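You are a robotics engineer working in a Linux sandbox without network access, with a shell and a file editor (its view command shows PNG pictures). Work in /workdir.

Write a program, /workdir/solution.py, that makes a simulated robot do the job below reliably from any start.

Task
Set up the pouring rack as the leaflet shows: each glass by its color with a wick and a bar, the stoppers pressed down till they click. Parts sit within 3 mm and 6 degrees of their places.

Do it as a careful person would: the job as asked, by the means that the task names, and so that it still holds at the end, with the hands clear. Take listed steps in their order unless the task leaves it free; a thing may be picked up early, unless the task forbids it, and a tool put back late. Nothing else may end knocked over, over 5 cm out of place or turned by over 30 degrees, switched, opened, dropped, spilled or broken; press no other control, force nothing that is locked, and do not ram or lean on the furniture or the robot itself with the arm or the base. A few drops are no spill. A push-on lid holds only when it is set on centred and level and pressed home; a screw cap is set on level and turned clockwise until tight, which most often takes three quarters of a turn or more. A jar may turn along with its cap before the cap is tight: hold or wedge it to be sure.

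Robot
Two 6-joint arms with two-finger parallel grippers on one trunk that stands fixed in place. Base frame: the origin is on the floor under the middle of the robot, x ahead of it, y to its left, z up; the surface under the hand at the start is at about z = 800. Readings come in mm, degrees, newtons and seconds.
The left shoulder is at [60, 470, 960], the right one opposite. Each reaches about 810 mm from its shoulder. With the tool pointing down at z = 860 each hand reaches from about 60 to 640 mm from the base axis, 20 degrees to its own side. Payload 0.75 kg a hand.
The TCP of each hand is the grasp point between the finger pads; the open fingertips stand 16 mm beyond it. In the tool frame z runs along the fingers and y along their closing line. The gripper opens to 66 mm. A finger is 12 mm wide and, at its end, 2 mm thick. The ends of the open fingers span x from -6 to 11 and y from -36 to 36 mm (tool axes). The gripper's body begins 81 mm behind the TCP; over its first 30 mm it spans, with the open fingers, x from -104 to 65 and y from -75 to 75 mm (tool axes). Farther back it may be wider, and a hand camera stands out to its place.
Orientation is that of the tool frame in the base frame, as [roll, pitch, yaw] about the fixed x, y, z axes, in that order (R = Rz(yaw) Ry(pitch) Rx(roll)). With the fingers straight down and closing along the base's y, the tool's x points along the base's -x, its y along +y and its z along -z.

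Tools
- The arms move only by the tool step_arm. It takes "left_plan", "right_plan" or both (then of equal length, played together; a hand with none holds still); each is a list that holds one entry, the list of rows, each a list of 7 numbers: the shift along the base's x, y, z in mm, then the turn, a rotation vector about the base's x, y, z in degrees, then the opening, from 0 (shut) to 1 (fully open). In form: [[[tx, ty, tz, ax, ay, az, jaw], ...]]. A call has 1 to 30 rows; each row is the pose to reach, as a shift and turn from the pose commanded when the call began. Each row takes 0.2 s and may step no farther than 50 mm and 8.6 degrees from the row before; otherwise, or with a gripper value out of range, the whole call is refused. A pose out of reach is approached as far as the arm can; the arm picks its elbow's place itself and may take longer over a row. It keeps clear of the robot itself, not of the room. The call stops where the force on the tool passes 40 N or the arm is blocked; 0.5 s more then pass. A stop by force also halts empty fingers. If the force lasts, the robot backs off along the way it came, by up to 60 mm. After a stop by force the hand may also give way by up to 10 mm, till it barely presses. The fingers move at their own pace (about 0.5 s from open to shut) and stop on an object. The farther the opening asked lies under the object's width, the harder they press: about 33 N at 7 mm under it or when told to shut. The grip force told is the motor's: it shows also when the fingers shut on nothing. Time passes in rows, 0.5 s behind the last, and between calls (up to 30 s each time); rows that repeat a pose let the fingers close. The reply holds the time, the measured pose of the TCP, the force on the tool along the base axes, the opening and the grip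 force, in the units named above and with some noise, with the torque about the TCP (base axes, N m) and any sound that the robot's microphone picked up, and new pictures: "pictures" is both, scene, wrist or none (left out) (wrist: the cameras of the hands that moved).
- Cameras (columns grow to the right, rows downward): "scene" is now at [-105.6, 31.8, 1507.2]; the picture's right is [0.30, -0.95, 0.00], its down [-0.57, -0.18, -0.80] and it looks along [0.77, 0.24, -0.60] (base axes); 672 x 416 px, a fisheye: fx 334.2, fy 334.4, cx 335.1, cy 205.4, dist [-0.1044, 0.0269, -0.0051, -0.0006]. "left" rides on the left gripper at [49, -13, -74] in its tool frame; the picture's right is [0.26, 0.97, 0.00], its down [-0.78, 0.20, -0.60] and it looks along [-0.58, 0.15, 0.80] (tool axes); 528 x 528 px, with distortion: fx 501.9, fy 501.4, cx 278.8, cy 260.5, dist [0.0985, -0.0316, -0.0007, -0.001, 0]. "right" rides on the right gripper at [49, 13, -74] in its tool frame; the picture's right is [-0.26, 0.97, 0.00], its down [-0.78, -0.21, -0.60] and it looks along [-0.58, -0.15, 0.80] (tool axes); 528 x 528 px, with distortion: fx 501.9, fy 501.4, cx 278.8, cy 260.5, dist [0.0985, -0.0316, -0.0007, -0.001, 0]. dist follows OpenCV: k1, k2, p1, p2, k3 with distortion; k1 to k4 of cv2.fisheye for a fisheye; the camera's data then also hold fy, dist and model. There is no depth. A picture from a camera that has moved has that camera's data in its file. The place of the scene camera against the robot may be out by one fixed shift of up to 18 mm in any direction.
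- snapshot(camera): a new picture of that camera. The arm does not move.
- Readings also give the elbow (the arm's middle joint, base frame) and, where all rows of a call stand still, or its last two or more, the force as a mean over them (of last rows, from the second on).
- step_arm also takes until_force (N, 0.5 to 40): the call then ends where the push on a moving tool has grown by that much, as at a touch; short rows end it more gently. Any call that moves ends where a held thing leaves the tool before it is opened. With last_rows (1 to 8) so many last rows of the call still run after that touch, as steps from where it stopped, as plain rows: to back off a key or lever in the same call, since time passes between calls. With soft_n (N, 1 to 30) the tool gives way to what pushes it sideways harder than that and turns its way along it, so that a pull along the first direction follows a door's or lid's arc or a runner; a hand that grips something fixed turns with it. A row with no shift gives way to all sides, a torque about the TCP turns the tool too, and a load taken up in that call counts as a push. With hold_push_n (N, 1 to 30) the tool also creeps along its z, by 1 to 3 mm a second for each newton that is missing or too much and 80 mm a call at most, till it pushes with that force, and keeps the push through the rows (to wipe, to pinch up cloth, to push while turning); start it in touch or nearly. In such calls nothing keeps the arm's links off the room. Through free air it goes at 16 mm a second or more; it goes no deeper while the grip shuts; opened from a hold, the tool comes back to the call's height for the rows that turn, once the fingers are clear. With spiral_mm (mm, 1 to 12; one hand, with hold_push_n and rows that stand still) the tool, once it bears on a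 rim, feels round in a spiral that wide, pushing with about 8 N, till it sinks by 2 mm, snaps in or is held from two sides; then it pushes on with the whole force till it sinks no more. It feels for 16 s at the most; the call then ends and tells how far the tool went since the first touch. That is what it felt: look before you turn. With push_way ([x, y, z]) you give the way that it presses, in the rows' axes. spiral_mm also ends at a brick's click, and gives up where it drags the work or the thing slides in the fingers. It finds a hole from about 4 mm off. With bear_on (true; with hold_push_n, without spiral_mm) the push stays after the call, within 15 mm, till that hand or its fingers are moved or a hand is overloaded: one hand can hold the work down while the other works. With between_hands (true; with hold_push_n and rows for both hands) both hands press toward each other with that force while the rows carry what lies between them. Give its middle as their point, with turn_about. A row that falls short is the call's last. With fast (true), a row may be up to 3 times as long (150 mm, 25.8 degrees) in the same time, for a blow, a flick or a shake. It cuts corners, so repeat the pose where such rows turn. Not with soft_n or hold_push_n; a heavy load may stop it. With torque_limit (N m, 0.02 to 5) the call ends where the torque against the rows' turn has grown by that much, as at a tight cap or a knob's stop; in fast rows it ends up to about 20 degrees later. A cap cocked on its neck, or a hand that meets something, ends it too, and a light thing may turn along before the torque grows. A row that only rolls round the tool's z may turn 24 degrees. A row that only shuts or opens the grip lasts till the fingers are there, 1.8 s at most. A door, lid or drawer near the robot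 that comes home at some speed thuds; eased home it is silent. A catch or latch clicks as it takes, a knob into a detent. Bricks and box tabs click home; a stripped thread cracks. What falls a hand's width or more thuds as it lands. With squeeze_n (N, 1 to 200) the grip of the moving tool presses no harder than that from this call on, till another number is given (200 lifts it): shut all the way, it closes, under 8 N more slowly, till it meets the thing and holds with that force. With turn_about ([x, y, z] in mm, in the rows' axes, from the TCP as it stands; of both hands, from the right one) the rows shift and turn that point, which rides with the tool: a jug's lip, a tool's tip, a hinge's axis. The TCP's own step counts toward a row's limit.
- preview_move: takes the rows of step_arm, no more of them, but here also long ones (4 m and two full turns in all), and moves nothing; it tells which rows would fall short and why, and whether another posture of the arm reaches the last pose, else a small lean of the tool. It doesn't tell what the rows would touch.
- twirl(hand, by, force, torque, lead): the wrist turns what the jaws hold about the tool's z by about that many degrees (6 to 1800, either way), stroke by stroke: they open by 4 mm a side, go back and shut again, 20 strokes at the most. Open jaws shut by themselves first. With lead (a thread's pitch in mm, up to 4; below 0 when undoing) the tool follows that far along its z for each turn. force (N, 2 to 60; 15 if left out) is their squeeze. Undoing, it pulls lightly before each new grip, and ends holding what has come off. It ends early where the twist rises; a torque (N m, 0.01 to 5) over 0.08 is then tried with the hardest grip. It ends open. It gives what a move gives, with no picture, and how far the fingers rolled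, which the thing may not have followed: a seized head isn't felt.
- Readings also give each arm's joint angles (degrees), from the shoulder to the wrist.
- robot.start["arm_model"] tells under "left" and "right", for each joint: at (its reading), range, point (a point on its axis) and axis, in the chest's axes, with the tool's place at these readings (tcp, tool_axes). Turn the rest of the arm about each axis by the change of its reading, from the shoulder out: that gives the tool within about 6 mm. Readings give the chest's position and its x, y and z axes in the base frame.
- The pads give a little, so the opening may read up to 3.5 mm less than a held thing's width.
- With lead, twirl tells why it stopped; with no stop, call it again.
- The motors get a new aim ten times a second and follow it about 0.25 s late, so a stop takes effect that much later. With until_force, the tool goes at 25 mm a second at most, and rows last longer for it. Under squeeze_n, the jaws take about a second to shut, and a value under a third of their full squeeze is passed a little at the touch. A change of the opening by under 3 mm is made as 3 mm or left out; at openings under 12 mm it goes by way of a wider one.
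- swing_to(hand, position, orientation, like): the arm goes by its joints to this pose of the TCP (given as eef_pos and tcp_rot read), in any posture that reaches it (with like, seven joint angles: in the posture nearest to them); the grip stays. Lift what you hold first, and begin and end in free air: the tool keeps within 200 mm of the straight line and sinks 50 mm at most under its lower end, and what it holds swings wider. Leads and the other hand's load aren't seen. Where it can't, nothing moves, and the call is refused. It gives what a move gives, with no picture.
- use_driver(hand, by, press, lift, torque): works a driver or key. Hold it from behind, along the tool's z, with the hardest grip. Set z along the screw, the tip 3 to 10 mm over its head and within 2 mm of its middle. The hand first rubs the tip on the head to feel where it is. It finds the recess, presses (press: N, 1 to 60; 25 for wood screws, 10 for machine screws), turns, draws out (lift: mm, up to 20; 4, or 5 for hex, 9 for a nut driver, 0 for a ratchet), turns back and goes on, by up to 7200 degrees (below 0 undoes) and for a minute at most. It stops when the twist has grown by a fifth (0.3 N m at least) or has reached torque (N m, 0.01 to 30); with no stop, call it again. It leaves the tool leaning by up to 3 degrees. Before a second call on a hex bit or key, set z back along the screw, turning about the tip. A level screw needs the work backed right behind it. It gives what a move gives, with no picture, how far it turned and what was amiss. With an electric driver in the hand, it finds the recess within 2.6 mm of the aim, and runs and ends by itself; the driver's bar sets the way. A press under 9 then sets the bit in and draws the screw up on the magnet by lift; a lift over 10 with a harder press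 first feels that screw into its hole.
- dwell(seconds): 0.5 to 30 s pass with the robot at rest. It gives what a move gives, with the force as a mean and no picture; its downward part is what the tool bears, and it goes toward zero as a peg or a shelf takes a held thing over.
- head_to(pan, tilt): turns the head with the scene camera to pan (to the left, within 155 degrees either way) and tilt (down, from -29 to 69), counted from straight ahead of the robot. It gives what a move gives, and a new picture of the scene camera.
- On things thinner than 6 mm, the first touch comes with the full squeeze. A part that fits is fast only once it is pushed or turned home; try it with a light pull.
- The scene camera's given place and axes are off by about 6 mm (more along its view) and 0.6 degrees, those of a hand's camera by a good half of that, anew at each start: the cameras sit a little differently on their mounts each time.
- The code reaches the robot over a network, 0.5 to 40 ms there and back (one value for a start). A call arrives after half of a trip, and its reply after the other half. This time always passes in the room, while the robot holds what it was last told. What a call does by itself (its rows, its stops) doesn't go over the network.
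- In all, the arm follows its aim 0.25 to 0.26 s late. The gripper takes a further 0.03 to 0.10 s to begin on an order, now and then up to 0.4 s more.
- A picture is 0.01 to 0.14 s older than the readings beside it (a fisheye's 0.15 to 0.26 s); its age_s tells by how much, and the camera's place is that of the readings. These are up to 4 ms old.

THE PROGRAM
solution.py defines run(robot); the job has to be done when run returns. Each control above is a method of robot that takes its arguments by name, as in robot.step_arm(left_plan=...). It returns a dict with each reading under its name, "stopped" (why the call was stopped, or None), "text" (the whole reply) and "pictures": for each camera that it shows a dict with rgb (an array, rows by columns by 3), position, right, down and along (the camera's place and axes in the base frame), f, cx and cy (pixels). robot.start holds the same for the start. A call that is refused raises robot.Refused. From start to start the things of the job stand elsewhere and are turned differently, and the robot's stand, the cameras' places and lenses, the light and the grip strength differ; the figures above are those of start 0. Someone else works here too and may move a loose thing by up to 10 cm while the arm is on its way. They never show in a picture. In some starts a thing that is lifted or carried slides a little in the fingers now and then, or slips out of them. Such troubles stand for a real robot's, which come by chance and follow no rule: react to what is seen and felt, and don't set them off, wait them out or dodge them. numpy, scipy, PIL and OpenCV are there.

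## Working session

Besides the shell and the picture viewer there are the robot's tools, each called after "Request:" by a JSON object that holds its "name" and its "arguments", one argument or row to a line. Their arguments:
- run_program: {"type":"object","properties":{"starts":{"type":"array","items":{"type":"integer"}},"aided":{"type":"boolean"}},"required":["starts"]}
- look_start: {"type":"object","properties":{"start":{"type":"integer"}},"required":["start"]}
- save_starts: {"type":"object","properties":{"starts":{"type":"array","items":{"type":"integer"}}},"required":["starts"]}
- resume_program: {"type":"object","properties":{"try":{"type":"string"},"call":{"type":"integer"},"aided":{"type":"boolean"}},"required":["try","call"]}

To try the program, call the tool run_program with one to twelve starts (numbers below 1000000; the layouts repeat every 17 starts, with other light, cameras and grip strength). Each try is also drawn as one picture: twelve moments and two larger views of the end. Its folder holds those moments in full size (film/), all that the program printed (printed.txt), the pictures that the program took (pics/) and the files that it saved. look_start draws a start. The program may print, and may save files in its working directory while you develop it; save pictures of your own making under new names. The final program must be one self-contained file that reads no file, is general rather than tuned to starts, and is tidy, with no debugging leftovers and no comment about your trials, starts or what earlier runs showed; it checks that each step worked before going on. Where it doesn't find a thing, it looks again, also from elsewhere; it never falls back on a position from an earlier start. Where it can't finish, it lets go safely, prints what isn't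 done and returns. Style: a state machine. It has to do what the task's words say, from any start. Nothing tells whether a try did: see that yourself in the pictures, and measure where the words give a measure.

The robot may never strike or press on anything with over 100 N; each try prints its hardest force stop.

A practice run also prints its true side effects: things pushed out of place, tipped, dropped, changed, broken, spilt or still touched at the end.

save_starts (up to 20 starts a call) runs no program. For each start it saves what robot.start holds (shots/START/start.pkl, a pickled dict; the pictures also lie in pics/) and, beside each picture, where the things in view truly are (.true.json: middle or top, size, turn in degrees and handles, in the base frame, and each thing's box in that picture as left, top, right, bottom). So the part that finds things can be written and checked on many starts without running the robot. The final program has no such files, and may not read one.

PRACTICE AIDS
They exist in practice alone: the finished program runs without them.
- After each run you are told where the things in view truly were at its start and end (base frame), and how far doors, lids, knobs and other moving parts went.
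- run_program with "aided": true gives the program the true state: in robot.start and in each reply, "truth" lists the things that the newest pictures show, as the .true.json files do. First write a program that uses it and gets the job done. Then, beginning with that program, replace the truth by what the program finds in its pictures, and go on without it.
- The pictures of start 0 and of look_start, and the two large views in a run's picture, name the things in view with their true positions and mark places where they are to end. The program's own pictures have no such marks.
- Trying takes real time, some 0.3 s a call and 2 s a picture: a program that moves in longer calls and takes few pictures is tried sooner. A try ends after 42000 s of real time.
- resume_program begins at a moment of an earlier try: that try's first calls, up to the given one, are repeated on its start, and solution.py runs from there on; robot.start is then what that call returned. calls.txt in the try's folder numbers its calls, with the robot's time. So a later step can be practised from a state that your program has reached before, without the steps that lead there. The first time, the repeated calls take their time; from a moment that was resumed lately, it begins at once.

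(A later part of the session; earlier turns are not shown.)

```bash
cd /workdir && cat src/40_arm.py; cat exp_drop.py exp_from.py tmp/kinds.py; cat tmp/st.py tmp/s54.py
```

```text
# -------------------------------------------------------------------------------------- arms

class Kinematics:
    """An arm as its motors read it. With all joints at zero it points straight up."""

    def __init__(self, model, chest):
        points = np.array(model["point"]) + chest
        self.shoulder = points[1]
        upper = points[3] - points[1]
        self.upper = norm(upper)
        self.crank = np.degrees(np.arctan2(norm(upper[:2]), upper[2])) - model["at"][1]
        self.fore = norm(points[5] - points[3])
        self.hand = norm(np.array(model["tcp"]) + chest - points[5])

    def frames(self, q):
        """Joint axes, elbow, wrist and tool pose."""
        waist = about(Z, q[..., 0])
        fore = waist @ about(Y, q[..., 1] + q[..., 2])
        rolled = fore @ about(Z, q[..., 3])
        tool = rolled @ about(Y, q[..., 4]) @ about(Z, q[..., 5])
        elbow = self.shoulder + self.upper * (waist @ about(Y, q[..., 1] + self.crank))[..., 2]
        wrist = elbow + self.fore * fore[..., 2]
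        axes = np.stack([waist[..., 2], waist[..., 1], waist[..., 1],
                         fore[..., 2], rolled[..., 1], tool[..., 2]], -2)
        return axes, elbow, wrist, pose(wrist + self.hand * tool[..., 2], tool)

    def forward(self, q):
        return self.frames(q)[3]

    def inverse(self, T):
        """Joints for tool poses; beyond its reach the arm comes out stretched."""
        d = T[..., :3, 3] - self.hand * T[..., :3, 2] - self.shoulder
        out, up = norm(d[..., :2], axis=-1), d[..., 2]
        cosine = (out ** 2 + up ** 2 - self.upper ** 2 - self.fore ** 2) / (2 * self.upper * self.fore)
        bend = np.arccos(np.clip(cosine, -1, 1))
        raised = np.arctan2(out, up) - np.arctan2(self.fore * np.sin(bend), self.upper + self.fore * np.cos(bend))
        waist, shoulder, elbow = heading(d), np.degrees(raised) - self.crank, np.degrees(bend) + self.crank
        M = np.swapaxes(about(Z, waist) @ about(Y, shoulder + elbow), -1, -2) @ T[..., :3, :3]
        return np.stack([waist, shoulder, elbow, heading(M[..., :2, 2]), tilt(M),
                         np.degrees(np.arctan2(M[..., 2, 1], -M[..., 2, 0]))], -1)

    def sinking(self, q):
        """Per mm that the wrist sinks, how it moves outward by the elbow alone and by the shoulder alone."""
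        axes, elbow, wrist, _ = self.frames(q)
        ways = [unit(np.cross(axes[..., 1, :], wrist - pivot)) for pivot in (elbow, self.shoulder)]
        return [way / np.maximum(-way[..., 2:], 0.3) * [1, 1, 0] for way in ways]

    def way_down(self, q):
        """Per mm of height, whence the tool comes down with all its main joints turning forward."""
        by_elbow, by_shoulder = self.sinking(q)
        share = 0.4 / np.maximum(norm(by_elbow - by_shoulder, axis=-1, keepdims=True), 0.8)
        return Z - share * by_elbow - (1 - share) * by_shoulder - 0.12 * about(Z, q[..., 0])[..., 1]

    def torques(self, q, force):
        """Torques (N m) about the joints of a force on the tool."""
        axes, elbow, wrist, tool = self.frames(q)
        levers = tool[:3, 3] - [self.shoulder, self.shoulder, elbow, wrist, wrist, wrist]
        return (axes * np.cross(levers, force)).sum(-1) / 1000

    def gravity(self, q):
        """Rough torques (N m) of the arm's weight about its joints."""
        axes, elbow, wrist, tool = self.frames(q)
        masses = [(1, 0.8, 0.3 * self.shoulder + 0.7 * elbow), (2, 0.63, 0.45 * elbow + 0.55 * wrist),
                  (5, 0.72, apply(tool, np.array([[-12.0, 0, -115]]))[..., 0, :])]
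        pivots = [self.shoulder, self.shoulder, elbow, wrist, wrist, wrist]
        torques = np.zeros(q.shape)
        for last, mass, centre in masses:
            for j in range(1, last + 1):
                moment = np.cross(centre - pivots[j], -9.81e-3 * mass * Z)
                torques[..., j] += (axes[..., j, :] * moment).sum(-1)
        return torques


class Calibration:
    """Where the tool and its camera truly are, learnt from pictures of the rack.

    The parameters are the arm's stand (6), joint offsets (6), give per N m (6) and camera mount (6).
    """

    SPREAD = np.array([12, 12, 3, .3, .3, 1.5, .1, 2, 2, 2, 2, 2,
                       .01, .15, .2, .5, .5, .01, 3, 3, 3, .35, .35, .35])
    UNEXPLAINED = np.diag([.2, .2, .2, .05, .05, .05]) ** 2

    def __init__(self, kinematics, mount):
        self.kin, self.nominal_mount = kinematics, mount
        self.params = np.zeros(24)
        self.sightings = []

    def stand(self, params):
        return pose(self.kin.shoulder) @ twist(params[..., :6]) @ pose(-self.kin.shoulder)

    def flex(self, q, params):
        return params[..., 6:12] + params[..., 12:18] * self.kin.gravity(q)

    def tool(self, q, params=None):
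        params = self.params if params is None else params
        return self.stand(params) @ self.kin.forward(q + self.flex(q, params))

    def mount(self, params=None):
        return self.nominal_mount @ twist((self.params if params is None else params)[..., 18:])

    def joints(self, T):
        """The readings at which the tool truly is at T."""
        q = true = self.kin.inverse(inv(self.stand(self.params)) @ T)
        for _ in range(2):
            q = true - self.flex(q, self.params)
        return q

    def add(self, q, known, seen, covariance):
        """Learns from a thing at a known pose that the camera saw at `seen` (camera axes) at the readings q."""
        self.sightings.append((q, known, inv(seen), inv(np.linalg.cholesky(covariance + self.UNEXPLAINED))))
        q, known, unseen, weight = (np.array(column) for column in zip(*self.sightings))
        for _ in range(3):
            trials = (self.params + np.vstack([np.zeros(24), 1e-3 * np.eye(24)]))[:, None]
            errors = untwist(unseen @ inv(self.tool(q, trials) @ self.mount(trials)) @ known)
            errors = np.einsum("nij,tnj->tni", weight, errors)
            misfit = (errors[0] ** 2).sum(-1, keepdims=True)
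            errors *= (1 + misfit / max(25, 4 * np.median(misfit))) ** -0.5
            slope = (errors[1:] - errors[0]).reshape(24, -1) / 1e-3
            normal = slope @ slope.T + np.diag(self.SPREAD ** -2)
            self.params = self.params - np.linalg.solve(
                normal, slope @ errors[0].ravel() + self.params * self.SPREAD ** -2)


class Trouble(Exception):
    """A step did not go as planned."""


class Arm:
    """Moves one arm to true poses, making up for its sag and for most of the friction in its joints."""

    LOWEST = np.array([-168, -98, 27, -150, 15, -171])
    HIGHEST = np.array([168, 66, 160, 150, 121, 171])
    EASE = np.array([5, 4, 9, 20, 5, 4])
    PACE = np.array([4, 4, 5, 7, 6, 8])
    SAG = np.array([0, 0.16, 0.2, 0.4, 0.4, 0])
    FRICTION = np.array([0.12, 0.05, 0.3, 0.15, 0.15, 0.25])
    FRICTION_PER_LOAD = np.array([0, 0.09, 0, 0, 0, 0])
    TOUCH = 3.5

    def __init__(self, robot, side):
        self.robot, self.side = robot, side
        model, chest = robot.start["arm_model"][side], np.array(robot.start["chest position"])
        tool = pose(model["tcp"] + chest, Rotation.from_matrix(np.transpose(model["tool_axes"])).as_matrix())
        self.picture = robot.start["pictures"][side]
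        self.kin = Kinematics(model, chest)
        self.cal = Calibration(self.kin, inv(tool) @ camera_pose(self.picture))
        self.parking = pose(self.kin.shoulder * [1, 0.92, 1] + [170, 0, 140], pointing(180, 0))
        self.play, self.opening = np.zeros(6), FULL_OPENING
        self.part = self.hold = self.taken = None
        self.sounds, self.unopposed = [], 2.0
        self.read(robot.start)

    def read(self, reply):
        R = Rotation.from_euler("xyz", reply[self.side + "_tcp_rot"], degrees=True).as_matrix()
        self.q = self.kin.inverse(pose(reply[self.side + "_eef_pos"], R))
        self.width, self.clock = reply[self.side + "_grip_width"], reply["clock"]
        self.force = reply.get(self.side + "_mean force", reply[self.side + "_wrist_force"])[2]
        if reply.get("heard"):
            self.sounds.append(reply["heard"])

    @property
    def tool(self):
        return self.cal.tool(self.q)

    @property
    def load(self):
        """The shape that it holds, if any, with its pose in the tool frame."""
        return [(self.part.shape, self.hold)] if self.part else []

    @property
    def riders(self):
        """What its camera has in front of it."""
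        back = inv(self.cal.mount())
        return [(shape, back @ T) for shape, T in [(fingers(round(self.width)), np.eye(4)), *self.load]]

    @property
    def push(self):
        """How much harder it bears down than on its last way down through free air."""
        return self.force - self.unopposed

    def strain(self, q):
        """How near postures are to the ends of the joints' ranges; infinite beyond them."""
        room = np.minimum(q - self.LOWEST, self.HIGHEST - q) / self.EASE
        return np.where(room < 0, np.inf, 1.5 * np.exp(-abs(room))).sum(-1)

    def aim(self, q, push=0.0):
        """The pose to command for the joints to get to q from the side that they come from, and to push down there."""
        torque = self.kin.gravity(q)
        friction = self.FRICTION + self.FRICTION_PER_LOAD * abs(torque)
        torque = torque + self.kin.torques(q, push * Z)
        return self.kin.forward(q - self.SAG * torque + friction * self.play)

    def command(self, rows, rest=2, **how):
        rows = [[*map(float, row), self.opening / FULL_OPENING] for row in [*rows, *[rows[-1]] * rest]]
        reply = self.robot.step_arm(**{self.side + "_plan": [rows]}, **how)
        self.read(reply)
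        if reply["stopped"] and "spiral_mm" not in how:
            raise Trouble(f"the {self.side} arm stopped: {reply['stopped']}")

    def follow(self, path, turning=True, push=0.0):
        """Goes through a list of joint readings; without `turning` by shifts alone, which are more exact."""
        aims, previous = [self.aim(self.q)], self.q
        for done, q in enumerate(path, 1):
            self.play = np.clip(self.play + (q - previous) / 0.1, -1, 1)
            aim, previous = self.aim(q, push * done / len(path)), q
            if not turning:
                aim = shifted(aims[0], (aim - aims[0])[:3] @ [0, 0, -self.kin.hand, 1])
            aims.extend(line(aims[-1], aim, 48, 8.3))
        for first in range(0, len(aims) - 1, 20):
            origin, poses = aims[first], np.array(aims[first + 1:first + 21])
            rows = np.c_[poses[:, :3, 3] - origin[:3, 3], rotvec(poses[:, :3, :3] @ origin[:3, :3].T)]
            self.command(rows.round(4), rest=2 * (first + 21 >= len(aims)))

    def straight(self, *stops, step=10.0):
        """The joint readings along straight lines from one of some tool poses to the next."""
        return [q for a, b in zip(stops, stops[1:]) for q in self.cal.joints(line(a, b, step))]

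    def swing(self, start, end):
        """The joint readings along a gently started and ended move from one posture to another."""
        count = int(1.3 * (abs(end - start) / self.PACE).max()) + 1
        return start + (end - start) * (1 - np.cos(np.pi * np.arange(1, count + 1) / count))[:, None] / 2

    def raised(self, T, height):
        """Tool poses so much higher, drawn toward the shoulder as far as the arm's reach demands."""
        T = shifted(T, np.multiply.outer(height, Z))
        wrist = T[..., :3, 3] - self.kin.hand * T[..., :3, 2] - self.cal.stand(self.cal.params)[:3] @ [*self.kin.shoulder, 1]
        out = wrist * [1, 1, 0]
        excess = norm(out, axis=-1) - np.sqrt((self.kin.upper + self.kin.fore - 9) ** 2 - wrist[..., 2] ** 2)
        return shifted(T, -np.maximum(excess, 0)[..., None] * unit(out))

    def rise(self, height):
        self.follow(self.straight(self.tool, self.raised(self.tool, height)))

    def off(self, point, target):
        """The way from a point of the tool frame to a target."""
        return target - apply(self.tool, point[None])[0]

    def edge_on(self, shift):
        """Makes as much of a small shift as takes neither shoulder nor elbow back, where friction would hold them."""
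        out, sink = about(Z, self.q[0])[:, 0], max(-shift[2], 0)
        allowed = np.clip(shift @ out, *(sink * way @ out for way in self.kin.sinking(self.q)))
        shift = np.r_[shift[:2], -sink] + (allowed - shift @ out) * out
        self.follow(self.straight(self.tool, shifted(self.tool, shift), step=8), turning=False)

    def close_in(self, point, target, R, height):
        """Brings a point of the tool frame down on a target from so high above it, with the tool's axes at R.

        It stops short where it touches something.
        """
        T = pose(target - R @ point, R)
        way = self.kin.way_down(self.cal.joints(T))
        top = shifted(T, height * way)
        self.follow(self.straight(self.tool, shifted(top, 6 * Z), top, shifted(T, 0.6 * height * way)))
        self.unopposed = min(self.force, self.unopposed + 1.5)
        for share in (0.3, 0.12, 0):
            if self.push < self.TOUCH:
                self.edge_on(self.off(point, target + share * height * way))

    def lower(self, point, target, step=4.5):
        """Takes a point of the tool frame down to a target in short steps, or till it touches something."""
        height = -self.off(point, target)[2]
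        for aim in np.linspace(height, 0, int(max(height, 0) / step) + 2)[1:]:
            if self.push < self.TOUCH:
                self.edge_on(self.off(point, target + aim * Z))

    def press(self, most, done):
        """Pushes down ever harder till done() or with so many N."""
        for _ in range(most // 2 + 1):
            if not done() and self.push < most:
                self.follow([self.q] * 2, push=4)

    def feel_in(self, width):
        """Feels round for the hole whose rim the part bears on."""
        self.command([np.zeros(6)], hold_push_n=8, spiral_mm=width, push_way=[0, 0, -1])

    def let_up(self):
        for _ in range(3):
            if self.push > 2:
                self.follow([self.q] * 2, push=-self.push)

    def grip(self, opening):
        if opening != self.opening:
            self.opening = opening
            self.command([np.zeros(6)])

    def look(self):
        self.picture = self.robot.snapshot(camera=self.side)["pictures"][self.side]
        view = View(self.picture, self.tool @ self.cal.mount(), self.riders[:1])
        if self.part:
            self.check_hold(view)
            view.riders = self.riders
        return view

    def check_hold(self, view):
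        """Finds how the part sits in the fingers.

        It counts as slid or swung only where that fits clearly better and explains more of the picture.
        A swing of the marker can be told only while its head does not hide its foot.
        """
        best, least, taken, shape = 0.5, 0, self.taken, self.part.shape
        for slide, swing, handicap in ((0.6, 1.2, 0), (3, 3, 0.12), (8, 15, 0.22)):
            prior = doubt([slide, 0.3, slide, 0.5, swing, 0.7], inv(taken) @ pose(FINGERTIPS - 6 * Z))
            fit = Fit(shape, self.tool @ taken, prior, [view], clues=30)
            if handicap and self.part.kind is MARKER and not any((edges[:, 2] < 20).any() for edges in fit.found):
                continue
            if fit.matched - handicap > best and fit.explained() > least:
                best, self.hold = fit.matched - handicap, inv(self.tool) @ fit.pose
                self.taken = self.hold if handicap else taken
            least = max(least, fit.explained(), 300)

    def part_with(self):
        """Notes that it no longer holds its part, which is where it was last held."""
        part, self.part = self.part, None
        part.pose, part.held = self.tool @ self.hold, False
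        return part

    def held(self, point):
        """Where a point of the held part is in the tool frame."""
        return apply(self.hold, point[None])[0]
# dev: one part of each kind is dropped from about 80 mm as its carry begins
_carry=Job.carry; DROPS={}
def carry(self):
    arm=self.arm; kind=arm.part.kind
    if not DROPS:
        rng=np.random.default_rng(int(abs(self.robot.start['left_eef_pos'][0]*10+self.bench.rack[0,3]*1000)))
        DROPS.update({k:rng.integers(k.count) if k.name in DROP_KINDS else -1 for k in KINDS}); DROPS['rng']=rng
    DROPS[kind]-=1
    if DROPS[kind]==-1:
        self.robot.tag='drop'; tr('DROP',kind.name,len(self.robot.log))
        arm.rise(DROPS['rng'].uniform(35,55)); arm.grip(arm.width+5); arm.grip(0); raise Trouble('dropped on purpose')
    return _carry(self)
carry.__name__='carry'; Job.carry=carry
Job.TIME_LIMIT=5000
# dev: go on from the recorded state of an earlier run (FROM=(run,call)), at a call where no part is held
def restore(J,L,i):
    b=J.bench; KIND={k.name:k for k in KINDS}
    for arm in J.arms:
        arm.cal.params=[r['cal'] for n,kw,r,t in L if 'cal' in r][-1][arm.side]
        arm.read([r for n,kw,r,t in L[:i+1] if arm.side+'_eef_pos' in r][-1]); arm.sounds=[]; arm.opening=min(66.0,round(arm.width))
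    J.arm=[a for a in J.arms if a.side==[r['side'] for n,kw,r,t in L[:i+1] if 'side' in r][-1]][0]
    B=[r['bench'] for n,kw,r,t in L[:i+1] if 'bench' in r][-1]; b.rack,b.mats,b.leaflet=B['rack'],B['mats'],B['leaflet']
    b.dots=B.get('dots') or {s:np.ones(3) for s in SEATS}
    for (k,T,s),placed in zip(B['parts'],B['placed']):
        p=Part(KIND[k],T); p.seat=s; b.parts.append(p)
    for p,placed in sorted(zip(b.parts,B['placed']),key=lambda x:0):
        if placed:
            pl=min((pl for st in J.steps for pl in st if pl.kind is p.kind),key=lambda pl:norm((b.rack@pl.local-p.pose)[:3,3]))
            to=b.rack@pl.local; c=J.planner.table(p,to)+np.array([g.fault for g in p.kind.grips]) if p.kind in (BAR,MARKER) else np.zeros((1,1,1))
            a,t,g=np.unravel_index(c.argmin(),c.shape)
            pl.fill(Move(J.arms[a],p,p.kind.grips[g],np.eye(4),to@p.kind.turns[t],pl))
class Live(Rec):
    def __init__(s,robot,L,i):
        s.robot=robot; s.Refused=robot.Refused; s.tag=''; s.old=[]; s.start=L[0][2]; s.log=list(L[:i+1])
def run(robot):
    global JOB
    L=pickle.load(open(f'/workdir/runs/{FROM[0]}/log.pkl','rb')); R=Live(robot,L,FROM[1]); JOB=Job(R); restore(JOB,L,FROM[1])
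    JOB.overview=JOB.choose
    try: JOB.run()
    finally: R.save()
DROP_KINDS=('glass','wick','bar','stopper','marker')
"""job_at(run,i): the Job as it stood after call i"""
import sys,os; sys.path.insert(0,'/workdir'); sys.path.insert(0,'/workdir/tmp')
from dv import *
from scipy.optimize import least_squares
class Fake:
    class Refused(Exception): pass
    def __init__(s,start): s.start=start
def cal_params(L,arm):
    for n,kw,r,t in L[::-1]:
        if 'cal' in r: return r['cal'][arm.side]
    rows=[]
    for n,kw,r,t in L:
        if r.get('side')==arm.side and t not in('overview','calibrate') and 'tool' in r:
            arm.read(r); rows.append((arm.q,r['tool']))
    q,T=map(np.array,zip(*rows[::3]))
    p=least_squares(lambda p:np.r_[untwist(inv(T)@arm.cal.tool(q,p)).ravel(),1e-3*p],np.zeros(24)).x
    r=[r for n,kw,r,t in L if 'cam' in r and arm.side in r['pictures'] and t!='calibrate'][-1]
    p[18:]=untwist(inv(arm.cal.nominal_mount)@inv(r['tool'])@r['cam']); return p
def job_at(L,i):
    J=Job(Fake(L[0][2])); b=J.bench
    for arm in J.arms:
        arm.cal.params=cal_params(L,arm)
        arm.read([r for n,kw,r,t in L[:i+1] if arm.side+'_eef_pos' in r][-1]); arm.sounds=[]
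    J.arm=[a for a in J.arms if a.side==[r['side'] for n,kw,r,t in L[:i+1] if 'side' in r][-1]][0]
    B=[r['bench'] for n,kw,r,t in L[:i+1] if 'bench' in r][-1]; b.rack,b.mats,b.leaflet=B['rack'],B['mats'],B['leaflet']
    for (k,T,s),placed in zip(B['parts'],B['placed']):
        p=Part(KIND[k],T); p.seat=s; b.parts.append(p)
        if placed:
            pl=min((pl for st in J.steps for pl in st if pl.kind is p.kind),key=lambda pl:norm((b.rack@pl.local-T)[:3,3])); pl.part=p; p.place=pl
    return J
from st import *
L=load('029_start54'); J=job_at(L,813); b=J.bench
p=[p for p in b.parts if p.kind is STOPPER and not p.place][0]; b.parts.remove(p)
for a,z in ((814,819),(820,831),(832,835),(836,848),(849,854),(868,873),(60,110)):
    views=showing([view_of(r) for n,kw,r,t in L[a:z+1] if 'cam' in r and t!='calibrate'],p.shape,p.pose,b.solids()); t=time.time()
    T,s=best_fit(b,STOPPER,p.pose,views,b.solids()); print(a,len(views),apply(T,p.shape.centre[None]).round(1),T[:3,2].round(2),tilt(T).round(),'%.2f'%s,'%.1fs'%(time.time()-t))
```

```bash
cd /workdir && cat rec.py dev.py dv.py; ls runs | tail -8; cd tmp; grep -n -i "drop\|bar" ../runs/032_start55/trace.txt | head -80; cat t3.py v.py
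```

```text
import pickle,glob,json
class Rec:
    """dev: records all replies; replays those of an earlier run up to a call"""
    def __init__(s,robot,replay=None):
        s.robot=robot; s.start=robot.start; s.Refused=robot.Refused; s.tag=''; s.old=[]
        if replay:
            d=f'/workdir/runs/{replay[0]}'; s.old=pickle.load(open(d+'/log.pkl','rb'))[:replay[1]+1]; s.start=s.old[0][2]
            s.index=[(json.load(open(j)),j[:-4]+'png') for j in glob.glob(d+'/pics/*.json') if 'true' not in j]
        s.log=[('start',{},dict(s.start),'')]
    def full(s,p):
        return p if 'rgb' in p else {**p,'rgb':cv2.imread([f for j,f in s.index if j['position']==list(p['position']) and j.get('age_s')==p.get('age_s')][0])[...,::-1].copy()}
    def __getattr__(s,name):
        def call(**kw):
            if len(s.log)<len(s.old):
                n,_,r,_=s.old[len(s.log)]; assert n==name,(len(s.log),n,name)
                r={**r,'pictures':{k:s.full(p) for k,p in r.get('pictures',{}).items()}}
            else: r=getattr(s.robot,name)(**kw)
            lean={k:{**{a:b for a,b in p.items() if a!='rgb'},'jpg':1} for k,p in r.get('pictures',{}).items()}
            s.log.append((name,kw,{**r,'pictures':lean},s.tag)); return r
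        return call
    def save(s): pickle.dump(s.log,open('log.pkl','wb'))
np.set_printoptions(suppress=True,linewidth=200,precision=2)
REPLAY=None
import time,builtins
TRACE=open('trace.txt','w')
def tr(*a): print(*a,file=TRACE,flush=True)
def f1(v): return '['+' '.join('%.1f'%x for x in np.ravel(v))+']'
_look=Arm.look
def look(self):
    n=len(self.robot.log); tk=self.taken
    try: return _look(self)
    finally:
        self.robot.log[n][2].update(cam=self.tool@self.cal.mount(),tool=self.tool,width=self.width,hold=self.hold,held=self.part and self.part.kind.name)
        if self.part: tr('   hold@%d'%n,f1(untwist(self.hold@JOB.move.grip.pose)),'w',self.width,'SLIDE' if self.taken is not tk else '')
Arm.look=look
_fit=Fit.__init__
NAMES={id(RACK):'rack',id(MAT):'mat',id(LEAFLET):'leaflet',**{id(k.shape):k.name for k in KINDS}}
def fit(self,shape,guess,prior,views,things=(),**k):
    _fit(self,shape,guess,prior,views,things,**k); R=JOB.robot
    if R.tag not in('overview','calibrate','survey','search') and not k:
        d=np.r_[apply(self.pose,shape.centre[None])[0]-apply(guess,shape.centre[None])[0],rotvec(self.pose[:3,:3]@guess[:3,:3].T)]
        tr('     fit',NAMES[id(shape)],len(views),'%.2f/%.2f'%(self.matched,self.worst),f1(d))
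        R.log[-1][2].setdefault('fits',[]).append((NAMES[id(shape)],self.pose,self.matched))
Fit.__init__=fit
_ci=Arm.close_in
def close_in(self,point,target,R,height):
    _ci(self,point,target,R,height); tr('   close_in off',f1(self.off(point,target)),'rot',f1(rotvec(self.tool[:3,:3]@R.T)),'F',self.force,'q',self.q.round())
Arm.close_in=close_in
_cmd=Arm.command
def command(self,rows,rest=2,**how):
    try: _cmd(self,rows,rest,**how)
    finally:
        r=self.robot.log[-1][2]; r.update(tool=self.tool,side=self.side)
        if how: tr('   cmd@%d'%(len(self.robot.log)-1),'spiral F',self.force)
        if r.get('heard'): tr('   cmd@%d'%(len(self.robot.log)-1),r.get('heard'),'F',self.force)
Arm.command=command
_low=Arm.lower
def lower(self,point,target,**k):
    F=self.force; _low(self,point,target,**k); tr('   lower off',f1(self.off(point,target)),'dF %.1f'%(self.force-F))
Arm.lower=lower
_add=Calibration.add
def add(self,q,known,seen,cov):
    self.errs=getattr(self,'errs',[])+[norm(untwist(inv(known)@self.tool(q)@self.mount()@seen)[:3])]
    _add(self,q,known,seen,cov)
Calibration.add=add
def traced(name):
    f=getattr(Job,name)
    def g(self):
        self.robot.tag=name; t=time.process_time(); n=len(self.robot.log); m=self.move
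        tr(f'{name}@{n-1}',*([m.part,m.arm.side,'w%.0f lean'%m.grip.width,round(np.degrees(np.arctan2(m.grip.pose[2,0],-m.grip.pose[2,2]))),'from',m.part.centre.round(),'tilt',tilt(m.part.pose).round(),'to',m.place or m.to[:3,3].round()] if name=='locate' else []))
        try: return f(self)
        except Trouble as e: tr('TROUBLE',name,len(self.robot.log)-1,e); raise
        except Exception as e:
            import traceback; tr('TROUBLE EXC',name,traceback.format_exc()); print('EXC',traceback.format_exc()[-600:]); raise
        finally:
            self.robot.log[-1][2]['bench']=dict(rack=self.bench.rack,mats=list(self.bench.mats),leaflet=self.bench.leaflet,parts=[(p.kind.name,p.pose,p.seat) for p in self.bench.parts if not p.held],placed=[bool(p.place) for p in self.bench.parts if not p.held])
            self.robot.log[-1][2]['cal']={a.side:a.cal.params for a in self.arms}
            if name=='calibrate': tr('  ',*[f1(getattr(a.cal,'errs',[])) for a in self.arms])
            if time.process_time()-t>8: tr('   cpu %.0f'%(time.process_time()-t))
    g.__name__=name
    setattr(Job,name,g)
for name in 'overview calibrate survey choose locate pick carry thread slide insert probe seat release verify inspect recover search audit finish put_down let_go'.split():
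    if hasattr(Job,name): traced(name)
def run(robot):
    global JOB
    R=Rec(robot,REPLAY); JOB=Job(R)
    try: JOB.run()
    finally:
        R.save(); import resource; print('calls',len(R.log),'cpu %.0f'%time.process_time(),'MB',resource.getrusage(0).ru_maxrss>>10)
"""dev drawing helpers"""
import sys; sys.path.insert(0,'/workdir')
from lib import *
import pickle,time
np.set_printoptions(suppress=True,linewidth=200,precision=2)
def load(run):
    import glob
    f=(glob.glob(f'/workdir/runs/{run}/log.pkl')+glob.glob(f'/workdir/runs/{run}*/log.pkl'))[0]; L=pickle.load(open(f,'rb'))
    for n,kw,r,t in L[1:]:
        for k,p in r.get('pictures',{}).items():
            if 'jpg' in p: r['pictures'][k]=Lazy(p,f)
    return L
class Lazy(dict):
    def __init__(s,p,f): dict.__init__(s,p); s.f=f
    def __missing__(s,k):
        assert k=='rgb'
        import glob,json,os
        d=os.path.dirname(s.f)
        if d not in INDEX: INDEX[d]=[(json.load(open(j)),j[:-4]+'png') for j in glob.glob(d+'/pics/*.json') if 'true' not in j]
        return cv2.imread([f for j,f in INDEX[d] if j['position']==list(s['position']) and j.get('age_s')==s.get('age_s')][0])[...,::-1].copy()
INDEX={}
def head(s):
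    import glob
    return load(glob.glob(f'/workdir/runs/01[34]_start{s}')[0].split('/')[-1])
def draw(view,items,zoom=1,crop=None,things=(),text=None,flip=False):
    im=(view.image>>8).astype(np.uint8); o=np.zeros(2)
    if crop is not None:
        c,h=crop; o=np.rint(np.array(c)-h); im=cv2.warpAffine(im,np.float32([[1,0,-o[0]],[0,1,-o[1]]]),(2*h,2*h))
    im=cv2.resize(im,None,fx=zoom,fy=zoom,interpolation=cv2.INTER_CUBIC)
    cols=[(255,0,255),(0,255,0),(0,200,255),(255,255,0)]
    for k,(shape,T) in enumerate(items):
        e=view.outline(shape,T,things) if isinstance(shape,Shape) else shape
        if len(e)==0: continue
        for p in (view.project(apply(T,e[:,:3]))-o+.5)*zoom-.5:
            if abs(p).max()<1e4: cv2.circle(im,(int(p[0]*16),int(p[1]*16)),14,cols[k%4],-1,cv2.LINE_AA,4)
    if flip: im=np.ascontiguousarray(im[::-1,::-1])
    if text: cv2.putText(im,text,(4,14),0,.45,(255,255,0),1,cv2.LINE_AA)
    return im
def sheet(ims,out,cols=3):
    h=max(i.shape[0] for i in ims);w=max(i.shape[1] for i in ims); rows=(len(ims)+cols-1)//cols
    S=np.zeros((rows*h,min(cols,len(ims))*w,3),np.uint8)
    for k,i in enumerate(ims): S[k//cols*h:k//cols*h+i.shape[0],k%cols*w:k%cols*w+i.shape[1]]=i
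    cv2.imwrite(out,S[...,::-1])
KIND={k.name:k for k in KINDS}
def view_of(r):
    side,p=list(r['pictures'].items())[0]; back=inv(r['cam'])@r['tool']
    riders=[(fingers(round(r['width'])),back)]+([(KIND[r['held']].shape,back@r['hold'])] if r.get('held') else [])
    v=View(p,r['cam'],riders); v.side=side; v.r=r; return v
def views_of(L,tag): return [view_of(r) for n,kw,r,t in L if t==tag and 'cam' in r]
030_start55
031_start55
032_start54
032_start55
032_start63
032_start64
032_start65
032_start66
100:DROP glass 191
199:DROP wick 386
316:locate@613 purple bar right w11 lean 0 from [ 517. -409.  815.] tilt 0.0 to bar of the purple seat
317:     fit bar 1 0.90/0.90 [0.6 -0.9 -1.1 0.1 -0.4 0.2]
318:     fit bar 2 0.90/0.89 [0.4 -0.0 -0.5 0.8 0.0 -0.2]
320:     fit bar 1 1.00/1.00 [-0.0 0.4 0.1 -0.2 1.0 -0.1]
338:     fit bar 2 0.84/0.76 [0.2 0.5 -0.4 -0.5 -1.3 -0.2]
339:     fit bar 2 0.85/0.79 [0.2 0.5 -0.3 -0.6 -1.4 -0.2]
342:locate@654 yellow bar right w11 lean 0 from [ 481. -340.  814.] tilt 1.0 to bar of the yellow seat
343:     fit bar 2 0.92/0.88 [0.4 -0.2 -0.5 -2.0 0.5 -0.1]
344:     fit bar 1 0.87/0.87 [1.8 0.2 -3.1 -0.3 0.7 -0.1]
346:     fit bar 1 1.00/1.00 [0.1 -0.2 -0.5 -1.4 0.4 0.0]
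358:locate@680 pink bar right w11 lean 24 from [ 479. -256.  811.] tilt 8.0 to bar of the pink seat
359:     fit bar 2 0.84/0.77 [0.1 -0.0 -0.4 -0.6 0.5 -0.1]
361:     fit bar 1 0.95/0.95 [0.1 0.2 0.1 -0.1 0.8 -0.3]
379:     fit bar 2 0.83/0.77 [-0.7 -0.2 -0.9 -0.5 -1.0 -0.8]
380:     fit bar 2 0.81/0.75 [-0.7 -0.2 -0.9 -0.4 -1.1 -0.8]
383:locate@724 teal bar right w11 lean 0 from [ 481. -459.  814.] tilt 0.0 to bar of the teal seat
384:     fit bar 2 0.93/0.92 [0.9 -0.3 -1.1 0.4 0.2 -0.1]
386:     fit bar 1 0.88/0.88 [0.1 -0.1 -0.4 -0.8 0.3 0.0]
389:DROP bar 740
394:locate@760 teal bar right w11 lean 12 from [ 484. -485.  814.] tilt 6.0 to bar of the teal seat
395:     fit bar 2 0.71/0.58 [0.7 -0.2 -4.4 0.8 0.7 0.0]
397:     fit bar 1 0.93/0.93 [-0.2 0.2 0.9 -1.3 -0.3 -0.2]
415:     fit bar 2 0.72/0.63 [0.1 0.1 0.4 -0.1 -1.3 0.2]
416:     fit bar 2 0.72/0.63 [0.1 0.1 0.4 -0.1 -1.4 0.2]
419:locate@802 yellow bar right w11 lean 24 from [370.  61. 814.] tilt 0.0 to bar of the yellow seat
420:     fit bar 2 0.84/0.77 [0.2 0.1 -0.6 0.7 0.5 -0.3]
422:     fit bar 1 0.96/0.96 [-0.1 -0.0 1.1 0.3 0.1 0.3]
440:     fit bar 2 0.83/0.80 [-1.2 0.7 0.6 0.6 -1.8 -0.3]
441:     fit bar 2 0.82/0.79 [-1.2 0.7 0.6 0.5 -2.1 -0.3]
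450:DROP stopper 864
583:DROP marker 1142
615:     fit bar 4 0.65/0.59 [-0.7 0.0 -0.6 0.5 -0.3 -0.3]
616:     fit bar 4 0.67/0.60 [-0.7 0.4 -0.6 0.5 -0.5 -0.3]
617:     fit bar 4 0.83/0.80 [1.4 1.1 0.5 0.4 -0.8 -0.3]
618:     fit bar 4 0.82/0.75 [1.3 1.1 0.4 0.3 0.4 -0.4]
619:     fit bar 4 0.86/0.75 [-0.1 -0.6 0.2 0.5 1.0 0.3]
620:     fit bar 4 0.86/0.74 [-0.1 -0.6 0.2 0.5 1.0 0.3]
621:     fit bar 4 0.77/0.69 [0.6 -0.5 0.1 -1.0 1.4 0.5]
622:     fit bar 4 0.78/0.69 [0.6 -0.5 0.1 -1.0 2.1 0.5]
"""t3.py RUN name sx sy a b: truth of the part nearest a seat (base offsets from the rack)"""
from st import *
L=load(sys.argv[1]); rack=[x for x in L[0][2]['truth'] if x['name']=='pouring rack'][0]; last={}
seat=np.array([float(sys.argv[3]),float(sys.argv[4])])
for i,(n,kw,r,t) in enumerate(L):
    if 'truth' in r and int(sys.argv[5])<=i<=int(sys.argv[6]):
        for x in r['truth']:
            for name in sys.argv[2].split(','):
                if x['name'].endswith(name):
                    o=(np.array(x['centre'])-[*(rack['centre'][:2]+seat),0]).astype(int).tolist(),x.get('tilt'),x.get('yaw')
                    if norm(o[0][:2])<25:
                        if o[:2]!=last.get(name): print(i,t,name,*o)
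                        last[name]=o[:2]
"""v.py RUN a b [cols] [size]: the looks between calls a..b with the held part and fits drawn"""
import sys; sys.path.insert(0,'/workdir')
from dv import *
L=load(sys.argv[1]); idx=[]
for tok in sys.argv[2].split(','):
    a,*b=tok.split('-'); idx+=range(int(a),int(b[0] if b else a)+1)
cols=int(sys.argv[3]) if len(sys.argv)>3 else 4; size=int(sys.argv[4]) if len(sys.argv)>4 else 380
ims=[]
for i in idx:
    n,kw,r,t=L[i]
    if 'cam' not in r: continue
    v=view_of(r); items=[]
    if r.get('held'): v.riders=v.riders[:1]; items.append((KIND[r['held']].shape,r['tool']@r['hold']))
    for name,T,m in r.get('fits',[])[-3:]:
        if name=='rack': items.append((RACK,T))
        if name in KIND and name!=r.get('held'): items.append((KIND[name].shape,T))
    if len(sys.argv)>5 and sys.argv[5]=='rack' and all(s is not RACK for s,_ in items): items.append((RACK,[T for x in L[:i+1] for nm,T,m in x[2].get('fits',[]) if nm=='rack'][-1])); v=view_of(r); v.riders=v.riders[:1]
    if len(sys.argv)>5 and sys.argv[5]=='raw': items=[]
    im=cv2.resize(draw(v,items),(size,size),interpolation=cv2.INTER_AREA); cv2.putText(im,f'{i} {t} w{r["width"]}',(4,14),0,.45,(255,255,0),1,cv2.LINE_AA); ims.append(im)
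sheet(ims,'/workdir/tmp/a.png',cols=cols)
```

```bash
cd /workdir/tmp; export OMP_NUM_THREADS=1 OPENBLAS_NUM_THREADS=1; sed -n 386,418p ../runs/032_start55/trace.txt; grep -n -A12 "DROP bar" ../runs/032_start66/trace.txt; python3 v.py 032_start55 744-770 4 400
```

```text
     fit bar 1 0.88/0.88 [0.1 -0.1 -0.4 -0.8 0.3 0.0]
   close_in off [-0.2 0.3 0.8] rot [0.2 -0.6 0.1] F 2.0 q [-3. 29. 94.  5. 57.  1.]
   hold@739 [0.1 0.0 -0.9 0.0 0.6 0.2] w 9.9 
DROP bar 740
recover@742
choose@744
search@744
choose@760
locate@760 teal bar right w11 lean 12 from [ 484. -485.  814.] tilt 6.0 to bar of the teal seat
     fit bar 2 0.71/0.58 [0.7 -0.2 -4.4 0.8 0.7 0.0]
pick@765
     fit bar 1 0.93/0.93 [-0.2 0.2 0.9 -1.3 -0.3 -0.2]
   close_in off [-0.3 0.5 0.6] rot [-0.2 -0.9 0.0] F 4.86 q [-5. 33. 87.  4. 67. -3.]
   hold@775 [-1.1 0.1 6.5 0.0 2.2 0.4] w 9.6 SLIDE
carry@775
   hold@778 [-1.1 0.1 6.4 0.0 2.3 0.4] w 9.6 
   hold@780 [-1.1 0.1 6.3 -0.0 2.4 0.3] w 9.6 
     fit glass 2 0.96/0.94 [0.4 0.4 0.7 0.2 -0.3 -0.0]
     fit wick 2 0.77/0.73 [-0.0 0.1 -0.1 0.1 -0.1 -0.0]
thread@780
   close_in off [0.4 0.2 0.7] rot [-0.0 -0.0 -0.0] F 1.74 q [ 26.  25.  78.  13.  74. 119.]
   hold@786 [-1.1 0.1 6.4 0.1 2.4 0.4] w 9.6 
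   lower off [0.5 -0.4 0.6] dF 0.1
slide@789
   close_in off [-0.2 0.3 0.2] rot [0.1 0.2 0.7] F 1.81 q [ 26.  27.  81.  14.  68. 117.]
   lower off [-0.3 0.4 -0.0] dF -0.1
seat@795
release@795
verify@797
     fit bar 2 0.72/0.63 [0.1 0.1 0.4 -0.1 -1.3 0.2]
     fit bar 2 0.72/0.63 [0.1 0.1 0.4 -0.1 -1.4 0.2]
     fit wick 2 0.76/0.69 [0.2 -0.1 0.9 0.1 0.2 -0.0]
choose@802
225:DROP bar 515
226-recover@517
227-choose@519
228-search@519
229-choose@536
230-locate@536 purple bar right w11 lean 0 from [ 475. -249.  814.] tilt 0.0 to bar of the purple seat
231-     fit bar 2 0.92/0.91 [0.2 0.0 -0.9 -0.5 0.5 0.0]
232-     fit bar 1 0.96/0.96 [1.1 -0.0 -2.4 -1.0 -0.4 -0.4]
233-pick@541
234-     fit bar 1 0.83/0.83 [0.1 -0.0 -0.2 -0.2 0.3 0.1]
235-   close_in off [-0.4 1.1 0.2] rot [-0.1 -0.3 -0.3] F 1.68 q [25. 36. 81.  1. 62. 27.]
236-   hold@551 [0.3 0.0 -0.4 -0.0 0.5 0.1] w 9.9 
237-carry@551
```

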